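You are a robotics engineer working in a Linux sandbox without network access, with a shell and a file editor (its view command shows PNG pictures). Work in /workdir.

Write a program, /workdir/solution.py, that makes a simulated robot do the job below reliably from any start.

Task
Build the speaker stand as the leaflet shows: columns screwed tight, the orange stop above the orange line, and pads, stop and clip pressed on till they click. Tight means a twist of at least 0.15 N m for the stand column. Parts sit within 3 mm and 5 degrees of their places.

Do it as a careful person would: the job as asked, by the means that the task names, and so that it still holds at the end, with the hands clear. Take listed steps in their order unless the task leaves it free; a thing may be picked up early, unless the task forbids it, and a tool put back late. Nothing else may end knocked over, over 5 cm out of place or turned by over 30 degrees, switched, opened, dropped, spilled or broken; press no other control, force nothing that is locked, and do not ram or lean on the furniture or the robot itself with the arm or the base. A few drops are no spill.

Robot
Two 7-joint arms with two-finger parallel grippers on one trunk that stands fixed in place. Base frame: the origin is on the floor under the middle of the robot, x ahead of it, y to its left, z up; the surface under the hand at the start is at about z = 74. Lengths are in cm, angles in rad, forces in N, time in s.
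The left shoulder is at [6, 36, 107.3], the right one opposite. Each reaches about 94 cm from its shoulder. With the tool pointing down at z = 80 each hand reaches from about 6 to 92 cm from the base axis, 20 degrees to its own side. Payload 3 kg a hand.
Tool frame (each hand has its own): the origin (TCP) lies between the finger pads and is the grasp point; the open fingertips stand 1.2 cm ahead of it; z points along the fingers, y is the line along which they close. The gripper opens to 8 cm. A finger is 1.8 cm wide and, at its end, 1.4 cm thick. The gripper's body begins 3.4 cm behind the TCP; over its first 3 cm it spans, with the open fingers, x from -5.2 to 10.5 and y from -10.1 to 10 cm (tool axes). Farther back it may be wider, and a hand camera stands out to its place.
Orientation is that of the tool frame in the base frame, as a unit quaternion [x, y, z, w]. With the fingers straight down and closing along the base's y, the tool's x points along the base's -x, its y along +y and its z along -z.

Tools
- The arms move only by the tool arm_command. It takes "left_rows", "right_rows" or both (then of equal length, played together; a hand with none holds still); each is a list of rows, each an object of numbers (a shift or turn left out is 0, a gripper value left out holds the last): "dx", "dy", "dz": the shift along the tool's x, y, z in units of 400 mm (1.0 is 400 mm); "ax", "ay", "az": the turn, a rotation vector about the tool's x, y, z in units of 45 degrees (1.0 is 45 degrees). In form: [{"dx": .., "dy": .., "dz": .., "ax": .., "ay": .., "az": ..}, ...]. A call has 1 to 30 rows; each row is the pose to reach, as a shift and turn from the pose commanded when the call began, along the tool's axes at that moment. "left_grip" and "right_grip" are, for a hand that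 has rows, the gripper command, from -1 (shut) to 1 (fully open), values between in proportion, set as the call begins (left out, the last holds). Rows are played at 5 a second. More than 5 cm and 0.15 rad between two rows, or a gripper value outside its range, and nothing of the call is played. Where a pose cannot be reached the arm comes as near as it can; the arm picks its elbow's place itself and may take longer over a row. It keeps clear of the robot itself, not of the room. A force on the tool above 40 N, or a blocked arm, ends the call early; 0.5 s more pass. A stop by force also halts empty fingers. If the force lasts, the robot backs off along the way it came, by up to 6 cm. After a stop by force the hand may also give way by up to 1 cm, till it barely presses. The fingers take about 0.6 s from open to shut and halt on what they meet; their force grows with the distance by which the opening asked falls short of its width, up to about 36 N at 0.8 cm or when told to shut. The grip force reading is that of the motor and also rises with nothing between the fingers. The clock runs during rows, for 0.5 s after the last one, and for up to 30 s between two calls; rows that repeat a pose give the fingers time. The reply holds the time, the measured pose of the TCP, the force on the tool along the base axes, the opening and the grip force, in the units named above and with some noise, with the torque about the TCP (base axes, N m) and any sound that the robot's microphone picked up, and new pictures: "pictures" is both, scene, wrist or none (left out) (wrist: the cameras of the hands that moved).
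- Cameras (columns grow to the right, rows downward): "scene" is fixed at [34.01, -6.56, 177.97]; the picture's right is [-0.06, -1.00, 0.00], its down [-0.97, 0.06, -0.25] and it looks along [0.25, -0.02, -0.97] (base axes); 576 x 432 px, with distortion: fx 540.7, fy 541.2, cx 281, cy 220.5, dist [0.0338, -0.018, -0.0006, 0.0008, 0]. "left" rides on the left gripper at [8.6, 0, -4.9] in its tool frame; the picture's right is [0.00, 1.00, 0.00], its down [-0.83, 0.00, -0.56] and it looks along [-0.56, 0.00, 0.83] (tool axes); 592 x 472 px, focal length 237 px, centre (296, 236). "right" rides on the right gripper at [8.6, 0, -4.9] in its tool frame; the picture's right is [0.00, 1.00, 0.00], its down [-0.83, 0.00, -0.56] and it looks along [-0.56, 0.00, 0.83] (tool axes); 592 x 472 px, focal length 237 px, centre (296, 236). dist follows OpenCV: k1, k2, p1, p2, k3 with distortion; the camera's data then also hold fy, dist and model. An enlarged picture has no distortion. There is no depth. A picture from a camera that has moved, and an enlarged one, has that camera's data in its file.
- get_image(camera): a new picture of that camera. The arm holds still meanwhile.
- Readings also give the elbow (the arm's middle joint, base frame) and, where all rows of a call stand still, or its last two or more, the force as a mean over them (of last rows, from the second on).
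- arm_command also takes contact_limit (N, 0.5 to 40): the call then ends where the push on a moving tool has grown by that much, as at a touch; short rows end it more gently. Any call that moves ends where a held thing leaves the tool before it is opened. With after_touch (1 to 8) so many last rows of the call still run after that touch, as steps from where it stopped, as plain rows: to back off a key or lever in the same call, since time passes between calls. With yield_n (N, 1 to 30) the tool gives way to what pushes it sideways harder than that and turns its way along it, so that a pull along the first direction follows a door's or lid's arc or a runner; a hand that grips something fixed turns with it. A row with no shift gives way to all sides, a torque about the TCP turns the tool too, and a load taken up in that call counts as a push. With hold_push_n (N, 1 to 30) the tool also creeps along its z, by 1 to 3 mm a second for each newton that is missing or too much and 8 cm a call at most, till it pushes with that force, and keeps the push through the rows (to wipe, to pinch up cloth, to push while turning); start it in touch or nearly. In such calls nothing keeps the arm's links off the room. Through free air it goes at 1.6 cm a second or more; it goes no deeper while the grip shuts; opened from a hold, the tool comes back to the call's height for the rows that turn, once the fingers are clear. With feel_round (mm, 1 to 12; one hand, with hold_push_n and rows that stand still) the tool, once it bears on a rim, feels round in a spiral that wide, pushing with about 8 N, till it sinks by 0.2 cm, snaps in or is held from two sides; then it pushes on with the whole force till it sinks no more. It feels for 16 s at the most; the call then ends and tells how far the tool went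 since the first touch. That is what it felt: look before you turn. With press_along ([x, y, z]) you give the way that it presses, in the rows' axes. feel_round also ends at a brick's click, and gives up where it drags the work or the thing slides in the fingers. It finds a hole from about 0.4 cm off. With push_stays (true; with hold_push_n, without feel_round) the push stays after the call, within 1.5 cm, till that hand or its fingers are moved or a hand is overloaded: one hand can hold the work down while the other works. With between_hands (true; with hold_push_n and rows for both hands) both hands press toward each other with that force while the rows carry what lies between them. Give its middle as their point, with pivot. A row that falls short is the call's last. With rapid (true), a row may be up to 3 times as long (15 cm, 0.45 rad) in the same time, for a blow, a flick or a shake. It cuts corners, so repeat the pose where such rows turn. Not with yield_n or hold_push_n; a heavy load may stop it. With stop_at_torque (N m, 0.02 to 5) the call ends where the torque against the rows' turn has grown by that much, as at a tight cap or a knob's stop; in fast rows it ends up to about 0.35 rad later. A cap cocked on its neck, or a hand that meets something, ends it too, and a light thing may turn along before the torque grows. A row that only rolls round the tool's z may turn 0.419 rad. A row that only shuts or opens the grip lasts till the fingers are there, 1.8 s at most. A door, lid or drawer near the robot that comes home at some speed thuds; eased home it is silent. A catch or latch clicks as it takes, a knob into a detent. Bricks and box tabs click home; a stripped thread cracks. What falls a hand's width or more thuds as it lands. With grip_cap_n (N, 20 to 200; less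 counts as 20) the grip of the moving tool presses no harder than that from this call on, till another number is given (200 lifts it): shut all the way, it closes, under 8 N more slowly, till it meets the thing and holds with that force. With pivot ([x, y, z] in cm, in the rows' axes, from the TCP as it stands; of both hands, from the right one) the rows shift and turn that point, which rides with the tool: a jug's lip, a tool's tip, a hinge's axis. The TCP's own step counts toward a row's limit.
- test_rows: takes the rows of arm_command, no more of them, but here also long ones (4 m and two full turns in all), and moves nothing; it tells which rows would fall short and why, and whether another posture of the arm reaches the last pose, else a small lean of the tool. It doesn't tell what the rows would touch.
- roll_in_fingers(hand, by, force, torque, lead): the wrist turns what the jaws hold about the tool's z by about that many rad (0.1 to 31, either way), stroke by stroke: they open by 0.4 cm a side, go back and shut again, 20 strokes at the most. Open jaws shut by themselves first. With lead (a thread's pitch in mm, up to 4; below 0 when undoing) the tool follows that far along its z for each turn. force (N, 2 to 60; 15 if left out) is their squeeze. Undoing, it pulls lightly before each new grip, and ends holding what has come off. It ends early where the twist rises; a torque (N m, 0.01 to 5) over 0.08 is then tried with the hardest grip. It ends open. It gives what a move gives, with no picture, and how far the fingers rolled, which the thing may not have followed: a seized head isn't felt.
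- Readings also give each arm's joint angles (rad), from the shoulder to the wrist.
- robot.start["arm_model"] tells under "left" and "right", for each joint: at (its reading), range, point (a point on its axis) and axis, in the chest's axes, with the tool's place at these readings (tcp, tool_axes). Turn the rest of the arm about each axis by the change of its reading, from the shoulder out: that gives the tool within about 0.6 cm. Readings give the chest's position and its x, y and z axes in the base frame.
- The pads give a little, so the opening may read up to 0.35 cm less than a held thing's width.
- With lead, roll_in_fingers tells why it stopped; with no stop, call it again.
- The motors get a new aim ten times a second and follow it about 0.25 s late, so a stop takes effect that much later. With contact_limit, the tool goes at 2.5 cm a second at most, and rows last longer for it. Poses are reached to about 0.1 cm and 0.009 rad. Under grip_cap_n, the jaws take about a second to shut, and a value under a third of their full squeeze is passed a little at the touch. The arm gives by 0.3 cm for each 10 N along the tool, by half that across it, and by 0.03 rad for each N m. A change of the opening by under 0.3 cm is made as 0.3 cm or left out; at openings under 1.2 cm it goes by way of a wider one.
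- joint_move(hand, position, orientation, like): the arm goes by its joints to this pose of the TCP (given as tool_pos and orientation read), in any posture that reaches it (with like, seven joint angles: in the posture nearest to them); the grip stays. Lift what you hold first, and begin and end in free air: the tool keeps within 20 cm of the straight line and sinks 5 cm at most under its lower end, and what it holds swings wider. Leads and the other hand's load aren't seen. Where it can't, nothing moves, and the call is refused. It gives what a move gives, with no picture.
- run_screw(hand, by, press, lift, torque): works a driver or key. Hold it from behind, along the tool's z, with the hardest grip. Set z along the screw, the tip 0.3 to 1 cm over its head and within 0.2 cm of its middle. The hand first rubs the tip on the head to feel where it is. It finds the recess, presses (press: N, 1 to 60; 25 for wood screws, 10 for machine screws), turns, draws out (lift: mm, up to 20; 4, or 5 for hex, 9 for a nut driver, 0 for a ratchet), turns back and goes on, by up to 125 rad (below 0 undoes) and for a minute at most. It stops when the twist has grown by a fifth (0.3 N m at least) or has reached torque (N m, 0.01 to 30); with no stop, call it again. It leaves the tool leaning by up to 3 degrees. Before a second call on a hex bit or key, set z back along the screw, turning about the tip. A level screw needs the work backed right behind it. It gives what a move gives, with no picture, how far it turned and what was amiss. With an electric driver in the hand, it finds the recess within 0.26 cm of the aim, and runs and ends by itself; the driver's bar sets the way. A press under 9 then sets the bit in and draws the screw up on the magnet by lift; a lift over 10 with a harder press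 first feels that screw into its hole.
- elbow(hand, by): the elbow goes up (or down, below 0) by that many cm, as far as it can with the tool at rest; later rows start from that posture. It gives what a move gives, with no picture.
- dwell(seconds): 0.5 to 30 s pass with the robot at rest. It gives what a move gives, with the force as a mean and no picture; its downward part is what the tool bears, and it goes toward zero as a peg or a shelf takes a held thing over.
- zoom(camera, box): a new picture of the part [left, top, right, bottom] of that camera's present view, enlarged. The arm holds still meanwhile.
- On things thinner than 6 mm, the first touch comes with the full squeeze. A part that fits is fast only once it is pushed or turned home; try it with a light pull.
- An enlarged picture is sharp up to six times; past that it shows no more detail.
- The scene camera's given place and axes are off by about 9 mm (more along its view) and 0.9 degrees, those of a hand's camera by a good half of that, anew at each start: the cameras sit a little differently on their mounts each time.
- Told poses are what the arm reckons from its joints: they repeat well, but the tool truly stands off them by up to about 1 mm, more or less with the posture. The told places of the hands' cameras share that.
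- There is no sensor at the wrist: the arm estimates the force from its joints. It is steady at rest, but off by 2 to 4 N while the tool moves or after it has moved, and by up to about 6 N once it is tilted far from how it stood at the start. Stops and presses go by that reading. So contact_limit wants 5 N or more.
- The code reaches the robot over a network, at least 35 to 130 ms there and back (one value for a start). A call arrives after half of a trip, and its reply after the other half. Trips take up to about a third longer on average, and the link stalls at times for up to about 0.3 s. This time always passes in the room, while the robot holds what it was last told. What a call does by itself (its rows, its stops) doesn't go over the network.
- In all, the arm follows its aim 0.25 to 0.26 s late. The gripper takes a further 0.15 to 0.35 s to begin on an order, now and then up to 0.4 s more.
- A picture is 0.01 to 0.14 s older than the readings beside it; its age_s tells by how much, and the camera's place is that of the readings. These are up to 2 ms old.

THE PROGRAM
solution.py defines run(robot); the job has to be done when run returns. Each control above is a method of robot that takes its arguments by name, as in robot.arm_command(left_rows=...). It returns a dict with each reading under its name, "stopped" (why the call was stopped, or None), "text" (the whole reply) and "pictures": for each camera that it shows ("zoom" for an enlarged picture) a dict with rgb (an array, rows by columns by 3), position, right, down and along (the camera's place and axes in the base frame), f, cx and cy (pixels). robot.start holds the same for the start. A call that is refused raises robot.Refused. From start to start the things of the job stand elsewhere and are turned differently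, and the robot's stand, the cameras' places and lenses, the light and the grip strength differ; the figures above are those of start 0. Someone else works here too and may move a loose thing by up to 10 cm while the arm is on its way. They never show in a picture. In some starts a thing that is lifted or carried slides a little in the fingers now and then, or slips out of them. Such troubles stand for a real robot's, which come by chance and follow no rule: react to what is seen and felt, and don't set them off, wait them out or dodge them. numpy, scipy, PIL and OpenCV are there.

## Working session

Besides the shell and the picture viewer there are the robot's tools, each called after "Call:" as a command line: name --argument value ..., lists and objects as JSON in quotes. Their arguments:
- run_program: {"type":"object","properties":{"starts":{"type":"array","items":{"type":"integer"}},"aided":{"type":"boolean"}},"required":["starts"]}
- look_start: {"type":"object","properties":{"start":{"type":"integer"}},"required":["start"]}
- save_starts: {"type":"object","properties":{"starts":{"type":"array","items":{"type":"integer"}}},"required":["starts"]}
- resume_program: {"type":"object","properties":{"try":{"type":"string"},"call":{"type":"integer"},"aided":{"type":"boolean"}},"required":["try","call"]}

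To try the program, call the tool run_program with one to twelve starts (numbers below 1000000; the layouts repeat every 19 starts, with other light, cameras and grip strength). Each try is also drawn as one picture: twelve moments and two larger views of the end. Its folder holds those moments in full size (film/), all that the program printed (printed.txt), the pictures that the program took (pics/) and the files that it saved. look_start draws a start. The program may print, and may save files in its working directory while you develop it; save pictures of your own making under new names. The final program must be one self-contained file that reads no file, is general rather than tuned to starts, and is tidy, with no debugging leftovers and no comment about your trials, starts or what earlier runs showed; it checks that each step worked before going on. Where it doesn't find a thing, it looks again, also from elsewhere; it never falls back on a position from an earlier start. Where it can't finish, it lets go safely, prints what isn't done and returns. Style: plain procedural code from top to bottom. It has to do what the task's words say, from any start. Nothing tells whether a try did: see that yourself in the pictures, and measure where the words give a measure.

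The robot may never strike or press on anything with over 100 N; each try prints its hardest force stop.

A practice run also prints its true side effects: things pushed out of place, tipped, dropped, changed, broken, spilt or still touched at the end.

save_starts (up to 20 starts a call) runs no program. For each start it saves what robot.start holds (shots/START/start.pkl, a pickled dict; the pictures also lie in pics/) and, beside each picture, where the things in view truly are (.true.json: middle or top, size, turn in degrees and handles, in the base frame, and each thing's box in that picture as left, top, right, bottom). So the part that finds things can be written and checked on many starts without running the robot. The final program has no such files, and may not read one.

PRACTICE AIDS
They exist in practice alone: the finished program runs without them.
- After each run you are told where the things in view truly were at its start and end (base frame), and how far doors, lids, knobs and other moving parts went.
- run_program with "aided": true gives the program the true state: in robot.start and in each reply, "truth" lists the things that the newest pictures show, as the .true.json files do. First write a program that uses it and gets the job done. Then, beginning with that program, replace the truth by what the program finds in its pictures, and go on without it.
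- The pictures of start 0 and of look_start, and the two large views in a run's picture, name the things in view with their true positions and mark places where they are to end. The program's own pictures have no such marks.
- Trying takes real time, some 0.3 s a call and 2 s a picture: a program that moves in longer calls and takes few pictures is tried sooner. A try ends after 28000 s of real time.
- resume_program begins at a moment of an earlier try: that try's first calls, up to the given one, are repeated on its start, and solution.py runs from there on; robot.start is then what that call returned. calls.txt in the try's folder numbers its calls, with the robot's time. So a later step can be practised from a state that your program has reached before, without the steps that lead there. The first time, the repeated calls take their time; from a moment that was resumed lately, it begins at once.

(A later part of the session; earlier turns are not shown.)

Call:
run_program --starts '[2,9,6,8]' --aided true

```text
start 2: the program ran to its end; ended at 513 s after 228 calls; force stops 0; side effects: none; picture: runs/014_start2/film.png
truly, at the start (base frame, cm): stand base plate middle [65.9, -11.3, 75.1], turned 103.0 degrees; top frame middle [59.2, -48.6, 76.3], turned -165.0 degrees; damper ring middle [61.9, 23.4, 75.1], turned -89.0 degrees; damper ring middle [62.1, 17.4, 75.1], turned -89.0 degrees; damper ring middle [62.2, 11.4, 75.1], turned -89.0 degrees; damper ring middle [62.3, 5.4, 75.1], turned -89.0 degrees; stand column middle [71.4, 23.6, 79.6], turned -89.0 degrees; cork pad middle [52.9, 23.2, 75.1], turned -89.0 degrees; stand column middle [71.6, 17.6, 79.6], turned -89.0 degrees; cork pad middle [53.1, 17.2, 75.1],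 turned -89.0 degrees; stand column middle [71.7, 11.6, 79.6], turned -89.0 degrees; cork pad middle [53.2, 11.2, 75.1], turned -89.0 degrees; stand column middle [71.8, 5.6, 79.6], turned -89.0 degrees; cork pad middle [53.3, 5.2, 75.1], turned -89.0 degrees; front stop middle [76.3, -35.8, 75.7], turned -92.0 degrees; cable clip middle [75.3, -51.4, 75.2], turned -67.0 degrees
truly, at the end (base frame, cm): stand base plate middle [65.9, -11.3, 75.1], turned 103.0 degrees; top frame middle [59.2, -48.6, 76.3], turned -165.0 degrees; damper ring middle [61.9, 23.4, 75.1], turned -89.0 degrees; damper ring middle [62.1, 17.4, 75.1], turned -89.0 degrees; damper ring middle [62.2, 11.4, 75.1], turned -89.0 degrees; damper ring middle [62.3, 5.4, 75.1], turned -89.0 degrees; stand column middle [71.4, 23.6, 79.6], turned -89.0 degrees; cork pad middle [52.9, 23.2, 75.1], turned -89.0 degrees; stand column middle [71.6, 17.6, 79.6], turned -89.0 degrees; cork pad middle [53.1, 17.2, 75.1], turned -89.0 degrees; stand column middle [71.7, 11.6, 79.6], turned -89.0 degrees; cork pad middle [53.2, 11.2, 75.1], turned -89.0 degrees; stand column middle [72.1, -16.8, 79.7], turned -101.0 degrees; cork pad middle [53.3, 5.2, 75.1], turned -89.0 degrees; front stop middle [76.3, -35.8, 75.7], turned -92.0 degrees; cable clip middle [57.9, -13.2, 76.8], turned 103.0 degrees
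[197] Trying again: the right hand did not get to its place.
[221] Trying again: there is no room for this grip on the clip.
[255] Trying again: the clip slipped out of the fingers.
[506] Stopped because dev limit. Not done: column, column, column, ring, ring, ring, ring, frame, pad, pad, pad, pad, stop.

start 9: the program ran to its end; ended at 352 s after 154 calls; force stops 0; side effects: none; picture: runs/014_start9/film.png
truly, at the start (base frame, cm): stand base plate middle [70.3, -19.7, 75.1], turned -85.0 degrees; top frame middle [60.8, -52.8, 76.4], turned -97.0 degrees; damper ring middle [67.0, 19.2, 75.1], turned -91.0 degrees; damper ring middle [66.9, 13.2, 75.1], turned -91.0 degrees; damper ring middle [66.7, 7.2, 75.1], turned -91.0 degrees; damper ring middle [66.6, 1.2, 75.1], turned -91.0 degrees; stand column middle [76.5, 19.0, 79.6], turned -91.0 degrees; cork pad middle [58.0, 19.4, 75.1], turned -91.0 degrees; stand column middle [76.4, 13.0, 79.6], turned -91.0 degrees; cork pad middle [57.9, 13.4, 75.1], turned -91.0 degrees; stand column middle [76.2, 7.0, 79.6], turned -91.0 degrees; cork pad middle [57.7, 7.4, 75.1], turned -91.0 degrees; stand column middle [76.1, 1.0, 79.6], turned -91.0 degrees; cork pad middle [57.6, 1.4, 75.1], turned -91.0 degrees; front stop middle [79.8, -40.7, 75.7], turned -92.0 degrees; cable clip middle [79.5, -51.7, 75.8], turned -92.0 degrees
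truly, at the end (base frame, cm): stand base plate middle [70.2, -19.7, 75.1], turned -85.0 degrees; top frame middle [60.8, -52.8, 76.4], turned -97.0 degrees; damper ring middle [67.0, 19.2, 75.1], turned -91.0 degrees; damper ring middle [66.9, 13.2, 75.1], turned -91.0 degrees; damper ring middle [66.7, 7.2, 75.1], turned -91.0 degrees; damper ring middle [66.6, 1.2, 75.1], turned -91.0 degrees; stand column middle [76.5, 19.0, 79.6], turned -91.0 degrees; cork pad middle [58.0, 19.4, 75.1], turned -91.0 degrees; stand column middle [76.4, 13.0, 79.6], turned -91.0 degrees; cork pad middle [57.9, 13.4, 75.1], turned -91.0 degrees; stand column middle [76.2, 7.0, 79.6], turned -91.0 degrees; cork pad middle [57.7, 7.4, 75.1], turned -91.0 degrees; stand column middle [75.6, -26.0, 79.7], turned -85.0 degrees; cork pad middle [57.6, 1.4, 75.1], turned -91.0 degrees; front stop middle [79.8, -40.7, 75.7], turned -92.0 degrees; cable clip middle [78.4, -19.0, 76.8], turned -85.0 degrees
[142] Trying again: the clip is not where it was.
[344] Stopped because dev limit. Not done: column, column, column, ring, ring, ring, ring, frame, pad, pad, pad, pad, stop.

start 6: the program ran to its end; ended at 395 s after 195 calls; force stops 0; side effects: none; picture: runs/014_start6/film.png
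truly, at the start (base frame, cm): stand base plate middle [50.0, -13.2, 75.1], turned -82.0 degrees; top frame middle [42.0, -48.9, 76.4], turned 136.0 degrees; damper ring middle [49.5, 23.7, 75.1], turned -88.0 degrees; damper ring middle [49.6, 17.7, 75.1], turned -88.0 degrees; damper ring middle [49.8, 11.7, 75.1], turned -88.0 degrees; damper ring middle [50.0, 5.7, 75.1], turned -88.0 degrees; stand column middle [58.9, 24.0, 79.6], turned -88.0 degrees; cork pad middle [40.5, 23.4, 75.1], turned -88.0 degrees; stand column middle [59.1, 18.0, 79.6], turned -88.0 degrees; cork pad middle [40.7, 17.4, 75.1], turned -88.0 degrees; stand column middle [59.3, 12.0, 79.6], turned -88.0 degrees; cork pad middle [40.8, 11.4, 75.1], turned -88.0 degrees; stand column middle [59.5, 6.0, 79.6], turned -88.0 degrees; cork pad middle [41.0, 5.4, 75.1], turned -88.0 degrees; front stop middle [58.8, -34.1, 75.7], turned -85.0 degrees; cable clip middle [59.7, -40.1, 75.2], turned -161.0 degrees
truly, at the end (base frame, cm): stand base plate middle [49.9, -13.2, 75.1], turned -82.0 degrees; top frame middle [42.1, -48.9, 76.3], turned 135.0 degrees; damper ring middle [49.5, 23.7, 75.1], turned -88.0 degrees; damper ring middle [49.6, 17.7, 75.1], turned -88.0 degrees; damper ring middle [49.8, 11.7, 75.1], turned -88.0 degrees; damper ring middle [50.0, 5.7, 75.1], turned -88.0 degrees; stand column middle [58.9, 24.0, 79.6], turned -88.0 degrees; cork pad middle [40.5, 23.4, 75.1], turned -88.0 degrees; stand column middle [59.1, 18.0, 79.6], turned -88.0 degrees; cork pad middle [40.7, 17.4, 75.1], turned -88.0 degrees; stand column middle [59.3, 12.0, 79.6], turned -88.0 degrees; cork pad middle [40.8, 11.4, 75.1], turned -88.0 degrees; stand column middle [55.6,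 -19.2, 79.7], turned -105.0 degrees; cork pad middle [41.0, 5.4, 75.1], turned -88.0 degrees; front stop middle [59.0, -34.1, 75.7], turned -85.0 degrees; cable clip middle [58.1, -12.1, 76.8], turned -82.0 degrees
[133] Trying again: there is no room for this grip on the clip.
[147] Trying again: the right hand did not get to its place.
[154] Trying again: there is no room for this grip on the clip.
[388] Stopped because dev limit. Not done: column, column, column, ring, ring, ring, ring, frame, pad, pad, pad, pad, stop.

start 8: the program ran to its end; ended at 344 s after 234 calls; force stops 0; side effects: none; picture: runs/014_start8/film.png
truly, at the start (base frame, cm): stand base plate middle [67.0, -17.2, 75.1], turned -110.0 degrees; top frame middle [64.5, -46.0, 76.5], turned 177.0 degrees; damper ring middle [67.8, 18.9, 75.1], turned -90.0 degrees; damper ring middle [67.8, 12.9, 75.1], turned -90.0 degrees; damper ring middle [67.9, 6.9, 75.1], turned -90.0 degrees; damper ring middle [67.9, 0.9, 75.1], turned -90.0 degrees; stand column middle [77.3, 19.0, 79.6], turned -90.0 degrees; cork pad middle [58.8, 18.9, 75.1], turned -90.0 degrees; stand column middle [77.3, 13.0, 79.6], turned -90.0 degrees; cork pad middle [58.8, 12.9, 75.1], turned -90.0 degrees; stand column middle [77.4, 7.0, 79.6], turned -90.0 degrees; cork pad middle [58.9, 6.9, 75.1], turned -90.0 degrees; stand column middle [77.4, 1.0, 79.6], turned -90.0 degrees; cork pad middle [58.9, 0.9, 75.1], turned -90.0 degrees; front stop middle [80.4, -39.4, 75.7], turned -91.0 degrees; cable clip middle [79.5, -52.3, 75.2], turned 110.0 degrees
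truly, at the end (base frame, cm): stand base plate middle [67.0, -17.2, 75.1], turned -110.0 degrees; top frame middle [64.5, -46.0, 76.5], turned 177.0 degrees; damper ring middle [67.8, 18.9, 75.1], turned -90.0 degrees; damper ring middle [67.8, 12.9, 75.1], turned -90.0 degrees; damper ring middle [67.9, 6.9, 75.1], turned -90.0 degrees; damper ring middle [67.9, 0.9, 75.1], turned -90.0 degrees; stand column middle [77.3, 19.0, 79.6], turned -90.0 degrees; cork pad middle [58.8, 18.9, 75.1], turned -90.0 degrees; stand column middle [77.3, 13.0, 79.6], turned -90.0 degrees; cork pad middle [58.8, 12.9, 75.1], turned -90.0 degrees; stand column middle [77.4, 7.0, 79.6], turned -90.0 degrees; cork pad middle [58.9, 6.9, 75.1], turned -90.0 degrees; stand column middle [77.4, 1.0, 79.6], turned -90.0 degrees; cork pad middle [58.9, 0.9, 75.1], turned -90.0 degrees; front stop middle [80.4, -39.4, 75.7], turned -91.0 degrees; cable clip middle [67.2, -17.3, 76.2], turned -89.0 degrees
[205] Trying again: the right hand did not get to its place.
[218] Trying again: the right hand did not get to its place.
[230] Trying again: the right hand did not get to its place.
[242] Trying again: the right hand did not get to its place.
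[254] Trying again: the right hand did not get to its place.
[267] Trying again: the right hand did not get to its place.
[279] Trying again: the right hand did not get to its place.
[291] Trying again: the right hand did not get to its place.
[303] Trying again: the right hand did not get to its place.
[316] Trying again: the right hand did not get to its place.
[329] Trying again: the right hand did not get to its place.
[332] Stopped because the clip would not go home. Not done: clip, column, column, column, column, ring, ring, ring, ring, frame, pad, pad, pad, pad, stop.
```

```bash
cd /workdir; sed -n '/MOUNT clip/,$p' runs/014_start9/out.txt | cut -c1-210
```

```text
 124.5 #74 MOUNT clip [78.7, -19.0, 75.4] real 147 cpu 41
 124.5 #74   plan take the clip 5.0 right [79.6, -51.8, 74.4] yaw -94 tilt -0.00 -> yaw 95 tilt 0.00 w 1.6
 134.3 #75       . l 16  [40.0, 50.05, 102.29] yaw 0 tilt -0.00 F [0.5, -1.8, -1.5] o 7.99 
 135.1 #76       . l 1  [40.01, 49.99, 99.98] yaw 0 tilt 0.00 F [-0.7, -0.9, -1.2] o 7.99 
 138.5 #77       . r 14  [79.56, -51.8, 100.06] yaw -95 tilt -0.00 F [0.6, 1.0, 1.1] o 7.99 
 140.2 #78       . r 6  [79.49, -51.82, 82.52] yaw -94 tilt -0.00 F [-1.0, 1.7, -0.5] o 7.99 
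 142.0 #79       . r 1 {'grip_cap_n': 200, 'right_grip': -0.2749999999999999} [79.49, -51.82, 82.49] yaw -94 tilt -0.00 F [-0.1, 1.5, 0.4] o 2.9 
 142.0 #80    see clip v14 share 0.03 moved [1.43, -0.88, 0.02] err [6.8, -3.3, -0.03] dyaw -13.2 tilt 0.1/0
 142.0 #80 PRINT Trying again: the clip is not where it was.
 143.2 #81       . r 1 {'grip_cap_n': 200, 'right_grip': -0.025000000000000022} [79.49, -51.82, 82.49] yaw -94 tilt -0.00 F [-0.2, 1.6, 0.3] o 3.91 
 144.8 #82       . r 5  [79.51, -51.84, 88.43] yaw -94 tilt -0.00 F [1.3, 1.4, -1.0] o 3.91 
 146.6 #83       . r 5  [79.52, -51.8, 101.95] yaw -94 tilt -0.00 F [-0.1, 0.9, -1.7] o 3.91 
 149.7 #84       . r 13  [76.43, -51.4, 101.86] yaw -12 tilt 0.15 F [0.2, 2.0, -1.0] o 3.91 
 151.4 #85       . r 1 {'grip_cap_n': 200, 'right_grip': 1.0} [76.43, -51.41, 101.86] yaw -12 tilt 0.15 F [0.2, 1.9, -1.0] o 7.96 
 151.4 #86   scan clip v15 n=68 0.86 [74.3, -49.4, 74.4] err [0.09, -0.05, -0.03] dyaw -0.7 tilt 0.0/0 | 0.61 [72.0, -51.5, 77.5] err [-2.1, -0.74, 1.71] dyaw 89.4 tilt 90.0/0 | 0.56 [67.2, -51.4, 77.5] err [-6
 151.4 #86    see clip v16 share 0.09 moved [0.95, 0.87, 0.01] err [6.32, -1.55, -0.03] dyaw 8.0 tilt 0.1/0
 151.4 #86   plan take the clip 0.5 right [74.3, -49.4, 74.4] yaw -3 tilt -0.00 -> yaw 5 tilt 0.00 w 2.6000000000000005
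 171.7 #87       . r 3  [74.24, -49.49, 101.83] yaw -3 tilt -0.00 F [1.5, 1.4, -1.4] o 7.96 
 173.7 #88       . r 7  [74.32, -49.32, 82.67] yaw -2 tilt 0.00 F [0.8, 1.0, 1.2] o 7.96 
 175.0 #89       . r 1 {'grip_cap_n': 200, 'right_grip': -0.02499999999999991} [74.31, -49.36, 82.65] yaw -2 tilt 0.00 F [0.6, 1.0, 0.5] o 3.94 
 175.0 #90    see clip v17 share 0.82 moved [0.01, 0.01, -0.05] err [0.1, -0.03, -0.08] dyaw 0.2 tilt 0.1/0
 175.9 #91       . r 1  [74.25, -49.46, 82.54] yaw -2 tilt 0.00 F [1.5, 1.1, -0.6] o 3.94 
 175.9 #92    see clip v18 share 0.81 moved [0.01, -0.02, -0.04] err [0.11, -0.05, -0.12] dyaw -0.4 tilt 0.2/0
 176.9 #93       . r 1  [74.38, -49.42, 79.82] yaw -2 tilt 0.00 F [0.0, 0.2, -0.7] o 3.94 
 179.6 #94       . r 11 {'contact_limit': 10} [74.37, -49.52, 76.61] yaw -2 tilt -0.01 F [-0.5, 1.2, -1.5] o 3.94 
 180.6 #95       . r 1 {'grip_cap_n': 200, 'right_grip': -1.0} [74.35, -49.4, 76.61] yaw -2 tilt -0.01 F [-0.2, 2.3, -0.4] o 2.59 
 181.6 #96       . r 2  [74.36, -49.43, 78.99] yaw -3 tilt -0.00 F [0.0, 0.3, -1.9] o 2.59 
 181.6 #97    held clip v19 shares [0.77, 0.78, 0.78, 0.17] moved [-0.1, -0.01, -0.07] offset [-0.04, -0.04, 2.25] err [0.24, 0.01, -0.06] dyaw 0.6 tilt 1.2/0
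 182.4 #98       . r 1  [74.35, -49.43, 81.39] yaw -2 tilt -0.00 F [1.7, 1.8, -0.8] o 2.59 
 185.2 #99       . r 11  [78.65, -18.94, 81.59] yaw 4 tilt -0.03 F [0.4, 1.9, 0.1] o 2.59 
 185.2 #100    see plate v20 share 0.89 moved [-0.26, -0.01, -0.03] err [-0.06, 0.03, -0.04] dyaw -0.4 tilt 0.1/0
 186.2 #101       . r 1  [78.25, -19.0, 79.22] yaw 4 tilt -0.03 F [0.0, 1.1, -0.3] o 2.59 
 186.2 #102    held clip v21 shares [0.72, 0.73, 0.72, 0.23] moved [0.0, -0.03, 0.01] offset [-0.04, -0.07, 2.26] err [0.16, 0.03, -0.04] dyaw 0.4 tilt 0.3/1
 186.2 #103    see plate v22 share 0.89 moved [0.03, -0.01, 0.07] err [-0.03, 0.02, 0.03] dyaw -0.5 tilt 0.0/0
 187.2 #104       . r 1  [78.3, -18.88, 78.87] yaw 4 tilt -0.03 F [0.3, 0.7, 0.7] o 2.59 
 187.9 #105       . r 1  [78.33, -19.02, 78.78] yaw 5 tilt -0.04 F [0.0, 0.3, -0.2] o 2.59 
 188.7 #106       . r 1  [78.35, -18.95, 78.74] yaw 4 tilt -0.03 F [-0.4, 0.6, -0.2] o 2.59 
 191.0 #107       . r 7 {'contact_limit': 6} [78.42, -18.97, 77.96] yaw 4 tilt -0.04 F [1.4, 2.6, -2.0] o 2.59 ['the force on the tool changed by as much as was asked']
 198.2 #108       . r 5 {'hold_push_n': 29, 'feel_round': 4} [78.52, -18.95, 77.6] yaw 5 tilt -0.02 F [-1.2, 2.0, 0.4] o 2.59 ['the right tool went since the first touch: [0.09, 0.01, -0.13]', 'heard: snap', 'i
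 199.2 #109       . r 1 {'grip_cap_n': 200, 'right_grip': -0.02750000000000008} [78.57, -19.0, 77.53] yaw 5 tilt -0.02 F [-0.9, 1.6, 0.3] o 3.91 
 200.7 #110       . r 5  [78.55, -19.0, 83.48] yaw 5 tilt -0.02 F [-0.2, 0.5, -1.0] o 3.91 
 200.7 #111    see plate v23 share 0.81 moved [0.02, -0.01, 0.02] err [-0.01, 0.01, 0.04] dyaw -0.5 tilt 0.1/0
 200.7 #112    see clip v24 share 0.80 moved [0.12, 0.02, -0.12] err [0.18, -0.02, -0.09] dyaw -0.3 tilt 0.5/0
 200.7 #112    seat clip [-0.02, 0.1, -0.14] tilt 0.6 
 200.7 #112 DONE clip
 200.7 #112 MOUNT column [75.6, -26.0, 75.4] real 233 cpu 61
 200.7 #112   plan take the column 2.2 right [76.2, 1.1, 75.6] yaw 45 tilt -0.26 -> yaw 50 tilt -0.26 w 2.4
 202.9 #113       . r 2  [78.6, -18.88, 88.47] yaw 5 tilt -0.02 F [0.2, 1.5, -0.3] o 3.91 
 205.0 #114       . r 8  [76.02, 0.93, 88.46] yaw 45 tilt -0.26 F [0.0, 2.5, -2.3] o 3.91 
 206.3 #115       . r 1 {'grip_cap_n': 200, 'right_grip': -0.07499999999999996} [76.02, 0.9, 88.42] yaw 45 tilt -0.25 F [-0.1, 2.8, -1.4] o 3.6 
 206.3 #116    see column v25 share 0.73 moved [-0.1, -0.15, -0.19] err [0.02, -0.08, 0.04] tilt 0.3/0
 207.1 #117       . r 1  [75.9, 0.7, 88.23] yaw 45 tilt -0.27 F [-0.7, 2.5, -1.2] o 3.6 
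 207.1 #118    see column v26 share 0.74 moved [0.02, 0.04, -0.05] err [0.04, -0.04, -0.02] tilt 0.3/0
 208.1 #119       . r 1  [75.96, 0.8, 85.52] yaw 45 tilt -0.27 F [-1.0, 2.1, -1.0] o 3.6 
 211.2 #120       . r 12 {'contact_limit': 10} [75.99, 0.8, 82.14] yaw 45 tilt -0.26 F [-0.2, 2.2, -0.9] o 3.6 
 212.4 #121       . r 1 {'grip_cap_n': 200, 'right_grip': -1.0} [76.0, 0.79, 82.17] yaw 45 tilt -0.27 F [0.0, 2.1, -0.8] o 2.36 
 213.3 #122       . r 2  [76.01, 0.71, 84.6] yaw 45 tilt -0.26 F [0.1, 2.4, -1.6] o 2.36 
 213.3 #123    held column v27 shares [0.81, 0.49, 0.82, 0.46] moved [-0.03, -0.02, -0.13] offset [1.53, 0.06, 6.53] err [0.0, 0.02, 0.05] tilt 1.1/1
 214.3 #124       . r 1  [75.98, 0.75, 87.69] yaw 45 tilt -0.27 F [-1.2, 1.9, -1.1] o 2.36 
 216.7 #125       . r 9  [75.27, -26.15, 87.34] yaw 49 tilt -0.26 F [1.2, 1.2, -1.4] o 2.36 
 217.5 #126       . r 1  [75.41, -26.11, 86.06] yaw 50 tilt -0.27 F [0.2, 1.4, -0.7] o 2.36 
 217.5 #127    see plate v28 share 0.82 moved [0.01, -0.02, -0.06] err [-0.0, -0.01, -0.02] dyaw -0.5 tilt 0.2/0
 218.3 #128       . r 1  [75.48, -26.22, 83.9] yaw 50 tilt -0.26 F [0.1, 2.5, -1.4] o 2.36 
 218.3 #129    held column v29 shares [0.82, 0.49, 0.63, 0.49] moved [0.01, -0.03, 0.0] offset [1.55, 0.03, 6.53] err [0.01, -0.06, 0.05] tilt 0.3/0
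 218.3 #130    see plate v30 share 0.80 moved [0.02, 0.01, 0.02] err [0.02, -0.0, 0.01] dyaw -0.5 tilt 0.1/0
 219.6 #131       . r 2  [75.47, -26.13, 83.35] yaw 50 tilt -0.26 F [0.0, 0.9, -1.6] o 2.36 
 221.4 #132       . r 6 {'contact_limit': 6} [75.38, -26.13, 82.67] yaw 50 tilt -0.26 F [-0.5, 0.4, -0.8] o 2.36 ['the force on the tool changed by as much as was asked']
 221.4 #132    seat column [0.03, -0.03, 0.58] tilt 0.3 
 221.4 #133    held column v31 shares [0.81, 0.8, 0.6, 0.55] moved [-0.01, 0.04, 0.04] offset [1.53, 0.07, 6.56] err [0.01, -0.05, -0.02] tilt 0.0/0
 221.4 #134    see plate v32 share 0.77 moved [-0.01, 0.0, 0.01] err [0.1, 0.0, 0.02] dyaw -0.5 tilt 0.2/0
 221.4 #134    seat column [-0.01, -0.03, 0.52] tilt 0.2 
 222.8 #135       . r 1 {'grip_cap_n': 200, 'right_grip': -0.08499999999999996} [75.38, -26.13, 82.67] yaw 50 tilt -0.26 F [-0.5, 0.4, -0.2] o 3.65 
 224.4 #136       . r 5  [75.38, -26.11, 88.67] yaw 50 tilt -0.26 F [1.1, 1.0, -1.5] o 3.65 
 224.4 #137    see plate v33 share 0.73 moved [-0.01, 0.02, -0.03] err [0.09, 0.02, -0.01] dyaw -0.5 tilt 0.2/0
 224.4 #138    see column v34 share 0.70 moved [0.06, 0.07, -0.13] err [0.08, 0.02, -0.15] tilt 0.2/0
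 224.4 #138    seat column [-0.06, 0.04, 0.42] tilt 0.0 
 224.4 #138    seat column [-0.06, 0.04, 0.42] tilt 0.0 
 224.4 #138   plan turn the column 0.2
 226.0 #139       . r 4  [75.63, -26.15, 88.53] yaw 60 tilt -0.00 F [0.2, -0.2, -0.6] o 3.65 
 227.2 #140       . r 1 {'grip_cap_n': 200, 'right_grip': 0.0} [75.63, -26.09, 88.54] yaw 60 tilt -0.00 F [0.2, -0.1, -0.3] o 3.94 
 227.2 #141    see plate v35 share 0.74 moved [0.03, 0.01, -0.03] err [0.12, 0.03, -0.04] dyaw -0.5 tilt 0.2/0
 228.1 #142       . r 1  [75.63, -25.98, 86.56] yaw 60 tilt -0.00 F [-0.3, 1.5, 0.5] o 3.94 
 231.5 #143       . r 14 {'contact_limit': 10} [75.72, -26.03, 82.56] yaw 60 tilt 0.00 F [-0.3, 1.7, -0.6] o 3.94 
 232.2 #144       . r 1  [75.69, -26.08, 82.57] yaw 60 tilt -0.00 F [-0.9, 1.6, -0.8] o 3.94 
 296.4 #145       . r 0 {'by': 31, 'force': 15, 'torque': 0.22, 'lead': 1.25} [75.55, -26.05, 82.1] yaw -111 tilt 0.01 F [0.0, 3.3, 0.1] o 3.73 ['fingers rolled: 18.675', 'strokes: 7']
 340.6 #146       . r 0 {'by': 31, 'force': 15, 'torque': 0.22, 'lead': 1.25} [75.53, -26.0, 81.99] yaw 62 tilt -0.02 F [-0.2, 1.7, 0.3] o 3.64 ['fingers rolled: 6.353', 'strokes: 5', 'stopped: the twist at the
 341.9 #147       . r 1 {'grip_cap_n': 200, 'right_grip': 0.0} [75.53, -25.99, 81.99] yaw 62 tilt -0.02 F [-0.2, 1.7, 0.3] o 4.03 
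 343.5 #148       . r 5  [75.48, -25.98, 88.02] yaw 62 tilt -0.02 F [0.4, 0.4, -1.8] o 4.03 
 343.5 #149    see plate v36 share 0.73 moved [0.0, -0.02, -0.0] err [0.13, 0.01, -0.04] dyaw -0.5 tilt 0.1/0
 343.5 #150    see column v37 share 0.75 moved [0.02, 0.01, -0.07] err [0.08, -0.03, -0.16] tilt 0.1/0
 343.5 #150    seat column [-0.02, 0.02, -0.07] tilt 0.2 
 343.5 #150 DONE column
 343.5 #150 PRINT Stopped because dev limit. Not done: column, column, column, ring, ring, ring, ring, frame, pad, pad, pad, pad, stop.
 344.9 #151       . r 1 {'grip_cap_n': 200, 'right_grip': 0.25750000000000006} [75.49, -25.99, 88.02] yaw 62 tilt -0.02 F [0.4, 0.5, -1.7] o 5.04 
 346.4 #152       . r 5  [75.53, -26.04, 94.0] yaw 62 tilt -0.02 F [-0.4, 1.1, -1.6] o 5.04 
 347.6 #153       . r 3  [75.48, -26.06, 100.01] yaw 62 tilt -0.02 F [0.3, 0.4, -0.2] o 5.04 
 351.9 #154       . r 15  [40.22, -50.04, 99.99] yaw 0 tilt 0.00 F [0.7, 2.9, 0.5] o 5.04 
 351.9 #154 END real 385 cpu 63
```

```bash
cd /workdir; for s in 2 6 8; do echo == $s; grep -B4 "PRINT Trying" runs/014_start$s/out.txt | cut -c1-230 | head -22; done; grep -h CAL runs/014*/out.txt
```

```text
== 2
 192.3 #104       . r 1  [64.26, -11.4, 80.33] yaw -179 tilt 1.05 F [-1.6, 2.7, 3.3] o 3.9 
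 194.9 #105       . r 12 {'contact_limit': 10} [64.22, -11.42, 78.38] yaw -179 tilt 1.04 F [-2.1, 1.8, 3.5] o 3.9 ['the force on the tool changed by as much as was asked']
 196.1 #106       . r 5 {'contact_limit': 10} [64.21, -11.43, 78.37] yaw -179 tilt 1.04 F [-2.1, 1.7, 5.2] o 3.9 ['the force on the tool changed by as much as was asked']
 197.2 #107       . r 5 {'contact_limit': 10} [64.19, -11.39, 78.35] yaw -179 tilt 1.04 F [-3.0, 3.0, 5.2] o 3.9 ['the force on the tool changed by as much as was asked']
 197.2 #107 PRINT Trying again: the right hand did not get to its place.
--
 220.5 #116       . l 1 {'grip_cap_n': 200, 'left_grip': -0.02499999999999991} [64.26, -11.48, 83.02] yaw -179 tilt 1.05 F [1.1, 0.9, 0.9] o 3.94 
 220.5 #117    see clip v20 share 0.93 moved [0.01, -0.07, -0.0] err [-0.13, 0.07, -0.03] dyaw -0.4 tilt 90.2/90
 221.3 #118       . l 1  [64.27, -11.48, 83.02] yaw -179 tilt 1.05 F [0.5, 0.8, 0.4] o 3.94 
 221.3 #119    see clip v21 share 0.93 moved [0.02, -0.01, -0.01] err [-0.11, 0.06, -0.04] dyaw -0.4 tilt 90.3/90
 221.3 #119 PRINT Trying again: there is no room for this grip on the clip.
--
 248.6 #133       . r 1 {'grip_cap_n': 200, 'right_grip': -1.0} [65.65, -11.36, 77.09] yaw 0 tilt -0.26 F [-1.0, 0.7, 0.4] o 2.56 
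 249.5 #134       . r 2  [65.64, -11.43, 79.5] yaw 0 tilt -0.26 F [-0.6, 0.4, 0.0] o 2.56 
 250.3 #135       . r 1  [65.59, -11.4, 80.04] yaw 0 tilt -0.26 F [-0.9, 1.1, -0.5] o 2.56 
 255.0 #136       . r 23  [66.14, -10.95, 80.16] yaw 86 tilt 0.80 F [-2.0, 0.3, 0.7] o 0.0 ['the held thing left the tool']
 255.0 #136 PRINT Trying again: the clip slipped out of the fingers.
== 6
 131.7 #77       . r 1 {'grip_cap_n': 200, 'right_grip': -0.02499999999999991} [59.59, -39.82, 82.77] yaw -72 tilt -0.27 F [-0.3, 0.4, -1.0] o 3.89 
 131.7 #78    see clip v14 share 0.76 moved [-0.02, 0.08, -0.04] err [0.05, -0.1, -0.01] dyaw 0.1 tilt 90.2/90
 132.6 #79       . r 1  [59.65, -39.78, 82.79] yaw -71 tilt -0.26 F [0.2, -0.3, -1.1] o 3.89 
 132.6 #80    see clip v15 share 0.76 moved [0.03, -0.02, -0.04] err [0.09, -0.12, -0.06] dyaw -0.2 tilt 90.2/90
 132.6 #80 PRINT Trying again: there is no room for this grip on the clip.
--
 141.6 #89       . r 1  [59.7, -39.94, 79.53] yaw -71 tilt -0.27 F [0.4, -0.2, 1.1] o 3.89 
 144.7 #90       . r 12 {'contact_limit': 10} [59.65, -40.08, 76.69] yaw -71 tilt -0.27 F [0.3, -0.8, 0.8] o 3.89 ['the force on the tool changed by as much as was asked']
 145.7 #91       . r 2 {'contact_limit': 10} [59.68, -39.96, 76.69] yaw -71 tilt -0.27 F [-0.5, -0.5, -0.5] o 3.89 ['the force on the tool changed by as much as was asked']
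 146.9 #92       . r 2 {'contact_limit': 10} [59.68, -39.96, 76.67] yaw -71 tilt -0.27 F [-0.2, 0.1, 0.0] o 3.89 ['the force on the tool changed by as much as was asked']
 146.9 #92 PRINT Trying again: the right hand did not get to its place.
--
 153.1 #97       . r 1 {'grip_cap_n': 200, 'right_grip': -0.02499999999999991} [59.63, -39.95, 82.12] yaw -71 tilt -0.27 F [0.4, -0.1, 1.1] o 3.89 
 153.1 #98    see clip v18 share 0.77 moved [0.18, 0.03, -0.0] err [0.06, -0.17, -0.06] dyaw 0.4 tilt 90.4/90
 154.0 #99       . r 1  [59.96, -39.97, 82.16] yaw -72 tilt -0.27 F [-1.6, 0.1, 0.4] o 3.89 
 154.0 #100    see clip v19 share 0.77 moved [-0.02, -0.04, -0.0] err [0.04, -0.21, -0.07] dyaw 0.5 tilt 90.5/90
 154.0 #100 PRINT Trying again: there is no room for this grip on the clip.
== 8
 200.0 #104       . r 1  [65.69, -17.32, 80.4] yaw -180 tilt 1.05 F [-0.5, 1.3, 0.5] o 3.98 
 203.0 #105       . r 12 {'contact_limit': 10} [65.74, -17.28, 77.6] yaw -180 tilt 1.04 F [-0.4, 2.5, 0.5] o 3.98 ['the force on the tool changed by as much as was asked']
 204.1 #106       . r 2 {'contact_limit': 10} [65.74, -17.29, 77.63] yaw -180 tilt 1.04 F [0.4, 1.8, -0.2] o 3.98 ['the force on the tool changed by as much as was asked']
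 205.2 #107       . r 2 {'contact_limit': 10} [65.74, -17.31, 77.6] yaw -180 tilt 1.04 F [-0.7, 0.9, -2.2] o 3.98 ['the force on the tool changed by as much as was asked']
 205.2 #107 PRINT Trying again: the right hand did not get to its place.
--
 212.3 #116       . r 1  [65.74, -17.32, 80.33] yaw -180 tilt 1.05 F [-1.5, 0.4, -1.0] o 3.88 
 215.2 #117       . r 11 {'contact_limit': 10} [65.79, -17.28, 77.59] yaw -180 tilt 1.04 F [-1.3, -0.1, 0.0] o 3.88 ['the force on the tool changed by as much as was asked']
 216.3 #118       . r 2 {'contact_limit': 10} [65.78, -17.31, 77.65] yaw -180 tilt 1.04 F [-0.2, 1.0, 0.0] o 3.88 ['the force on the tool changed by as much as was asked']
 217.6 #119       . r 3 {'contact_limit': 10} [65.8, -17.33, 77.64] yaw -180 tilt 1.05 F [-5.9, -1.4, 10.5] o 3.88 ['the force on the tool changed by as much as was asked']
 217.6 #119 PRINT Trying again: the right hand did not get to its place.
--
 224.7 #128       . r 1  [65.72, -17.29, 80.32] yaw -179 tilt 1.05 F [-1.8, 1.7, -1.4] o 3.88 
 227.5 #129       . r 11 {'contact_limit': 10} [65.72, -17.26, 77.61] yaw -179 tilt 1.04 F [-0.7, 0.8, -0.7] o 3.88 ['the force on the tool changed by as much as was asked']
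 228.6 #130       . r 2 {'contact_limit': 10} [65.73, -17.31, 77.61] yaw -180 tilt 1.04 F [-0.9, 0.2, -0.5] o 3.88 ['the force on the tool changed by as much as was asked']
 229.7 #131       . r 2 {'contact_limit': 10} [65.73, -17.31, 77.59] yaw -180 tilt 1.04 F [0.1, 0.7, -0.6] o 3.88 ['the force on the tool changed by as much as was asked']
 229.7 #131 PRINT Trying again: the right hand did not get to its place.
--
 236.9 #140       . r 1  [65.76, -17.28, 80.31] yaw -180 tilt 1.04 F [-0.2, 2.0, -1.8] o 3.88 
 239.9 #141       . r 11 {'contact_limit': 10} [65.8, -17.32, 77.57] yaw -180 tilt 1.04 F [-3.1, -1.0, 5.2] o 3.88 ['the force on the tool changed by as much as was asked']
 241.1 #142       . r 2 {'contact_limit': 10} [65.76, -17.3, 77.6] yaw -180 tilt 1.04 F [0.0, -0.3, -1.4] o 3.88 ['the force on the tool changed by as much as was asked']
 242.3 #143       . r 2 {'contact_limit': 10} [65.8, -17.35, 77.62] yaw -180 tilt 1.04 F [-0.9, 0.2, -1.0] o 3.88 ['the force on the tool changed by as much as was asked']
  37.2 #25 CAL right [-0.06, 0.42, 0.6] [-0.06, 0.41, 0.4] err [-0.07, 0.11, -0.02] dyaw 0.1 tilt 0.0/0
 104.4 #65 CAL left [-0.18, -0.38, -0.31] [0.28, 0.1, 0.1] err [-0.04, 0.07, -0.01] dyaw 0.0 tilt 0.0/0
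  37.1 #24 CAL right [0.14, -0.36, 0.45] [-0.31, -0.17, 0.39] err [0.05, -0.15, -0.02] dyaw 0.1 tilt 0.0/0
 103.2 #63 CAL left [0.03, -0.41, -0.14] [0.19, 0.05, 0.45] err [0.08, 0.03, -0.16] dyaw -0.1 tilt 0.0/0
  37.9 #25 CAL right [0.76, 0.1, -0.63] [0.38, -0.0, 0.2] err [0.03, -0.04, -0.01] dyaw -0.5 tilt 0.0/0
 113.4 #65 CAL left [0.42, -0.27, -1.51] [-0.4, 0.63, 0.57] err [0.08, 0.08, -0.02] dyaw -1.0 tilt 0.0/0
  39.0 #25 CAL right [-0.52, 0.47, -0.16] [0.23, -0.23, 0.03] err [0.04, -0.03, -0.02] dyaw -0.5 tilt 0.0/0
 113.0 #65 CAL left [-0.14, -0.62, 0.02] [-0.31, 0.16, -0.27] err [0.2, 0.04, -0.01] dyaw -0.1 tilt 0.0/0
```

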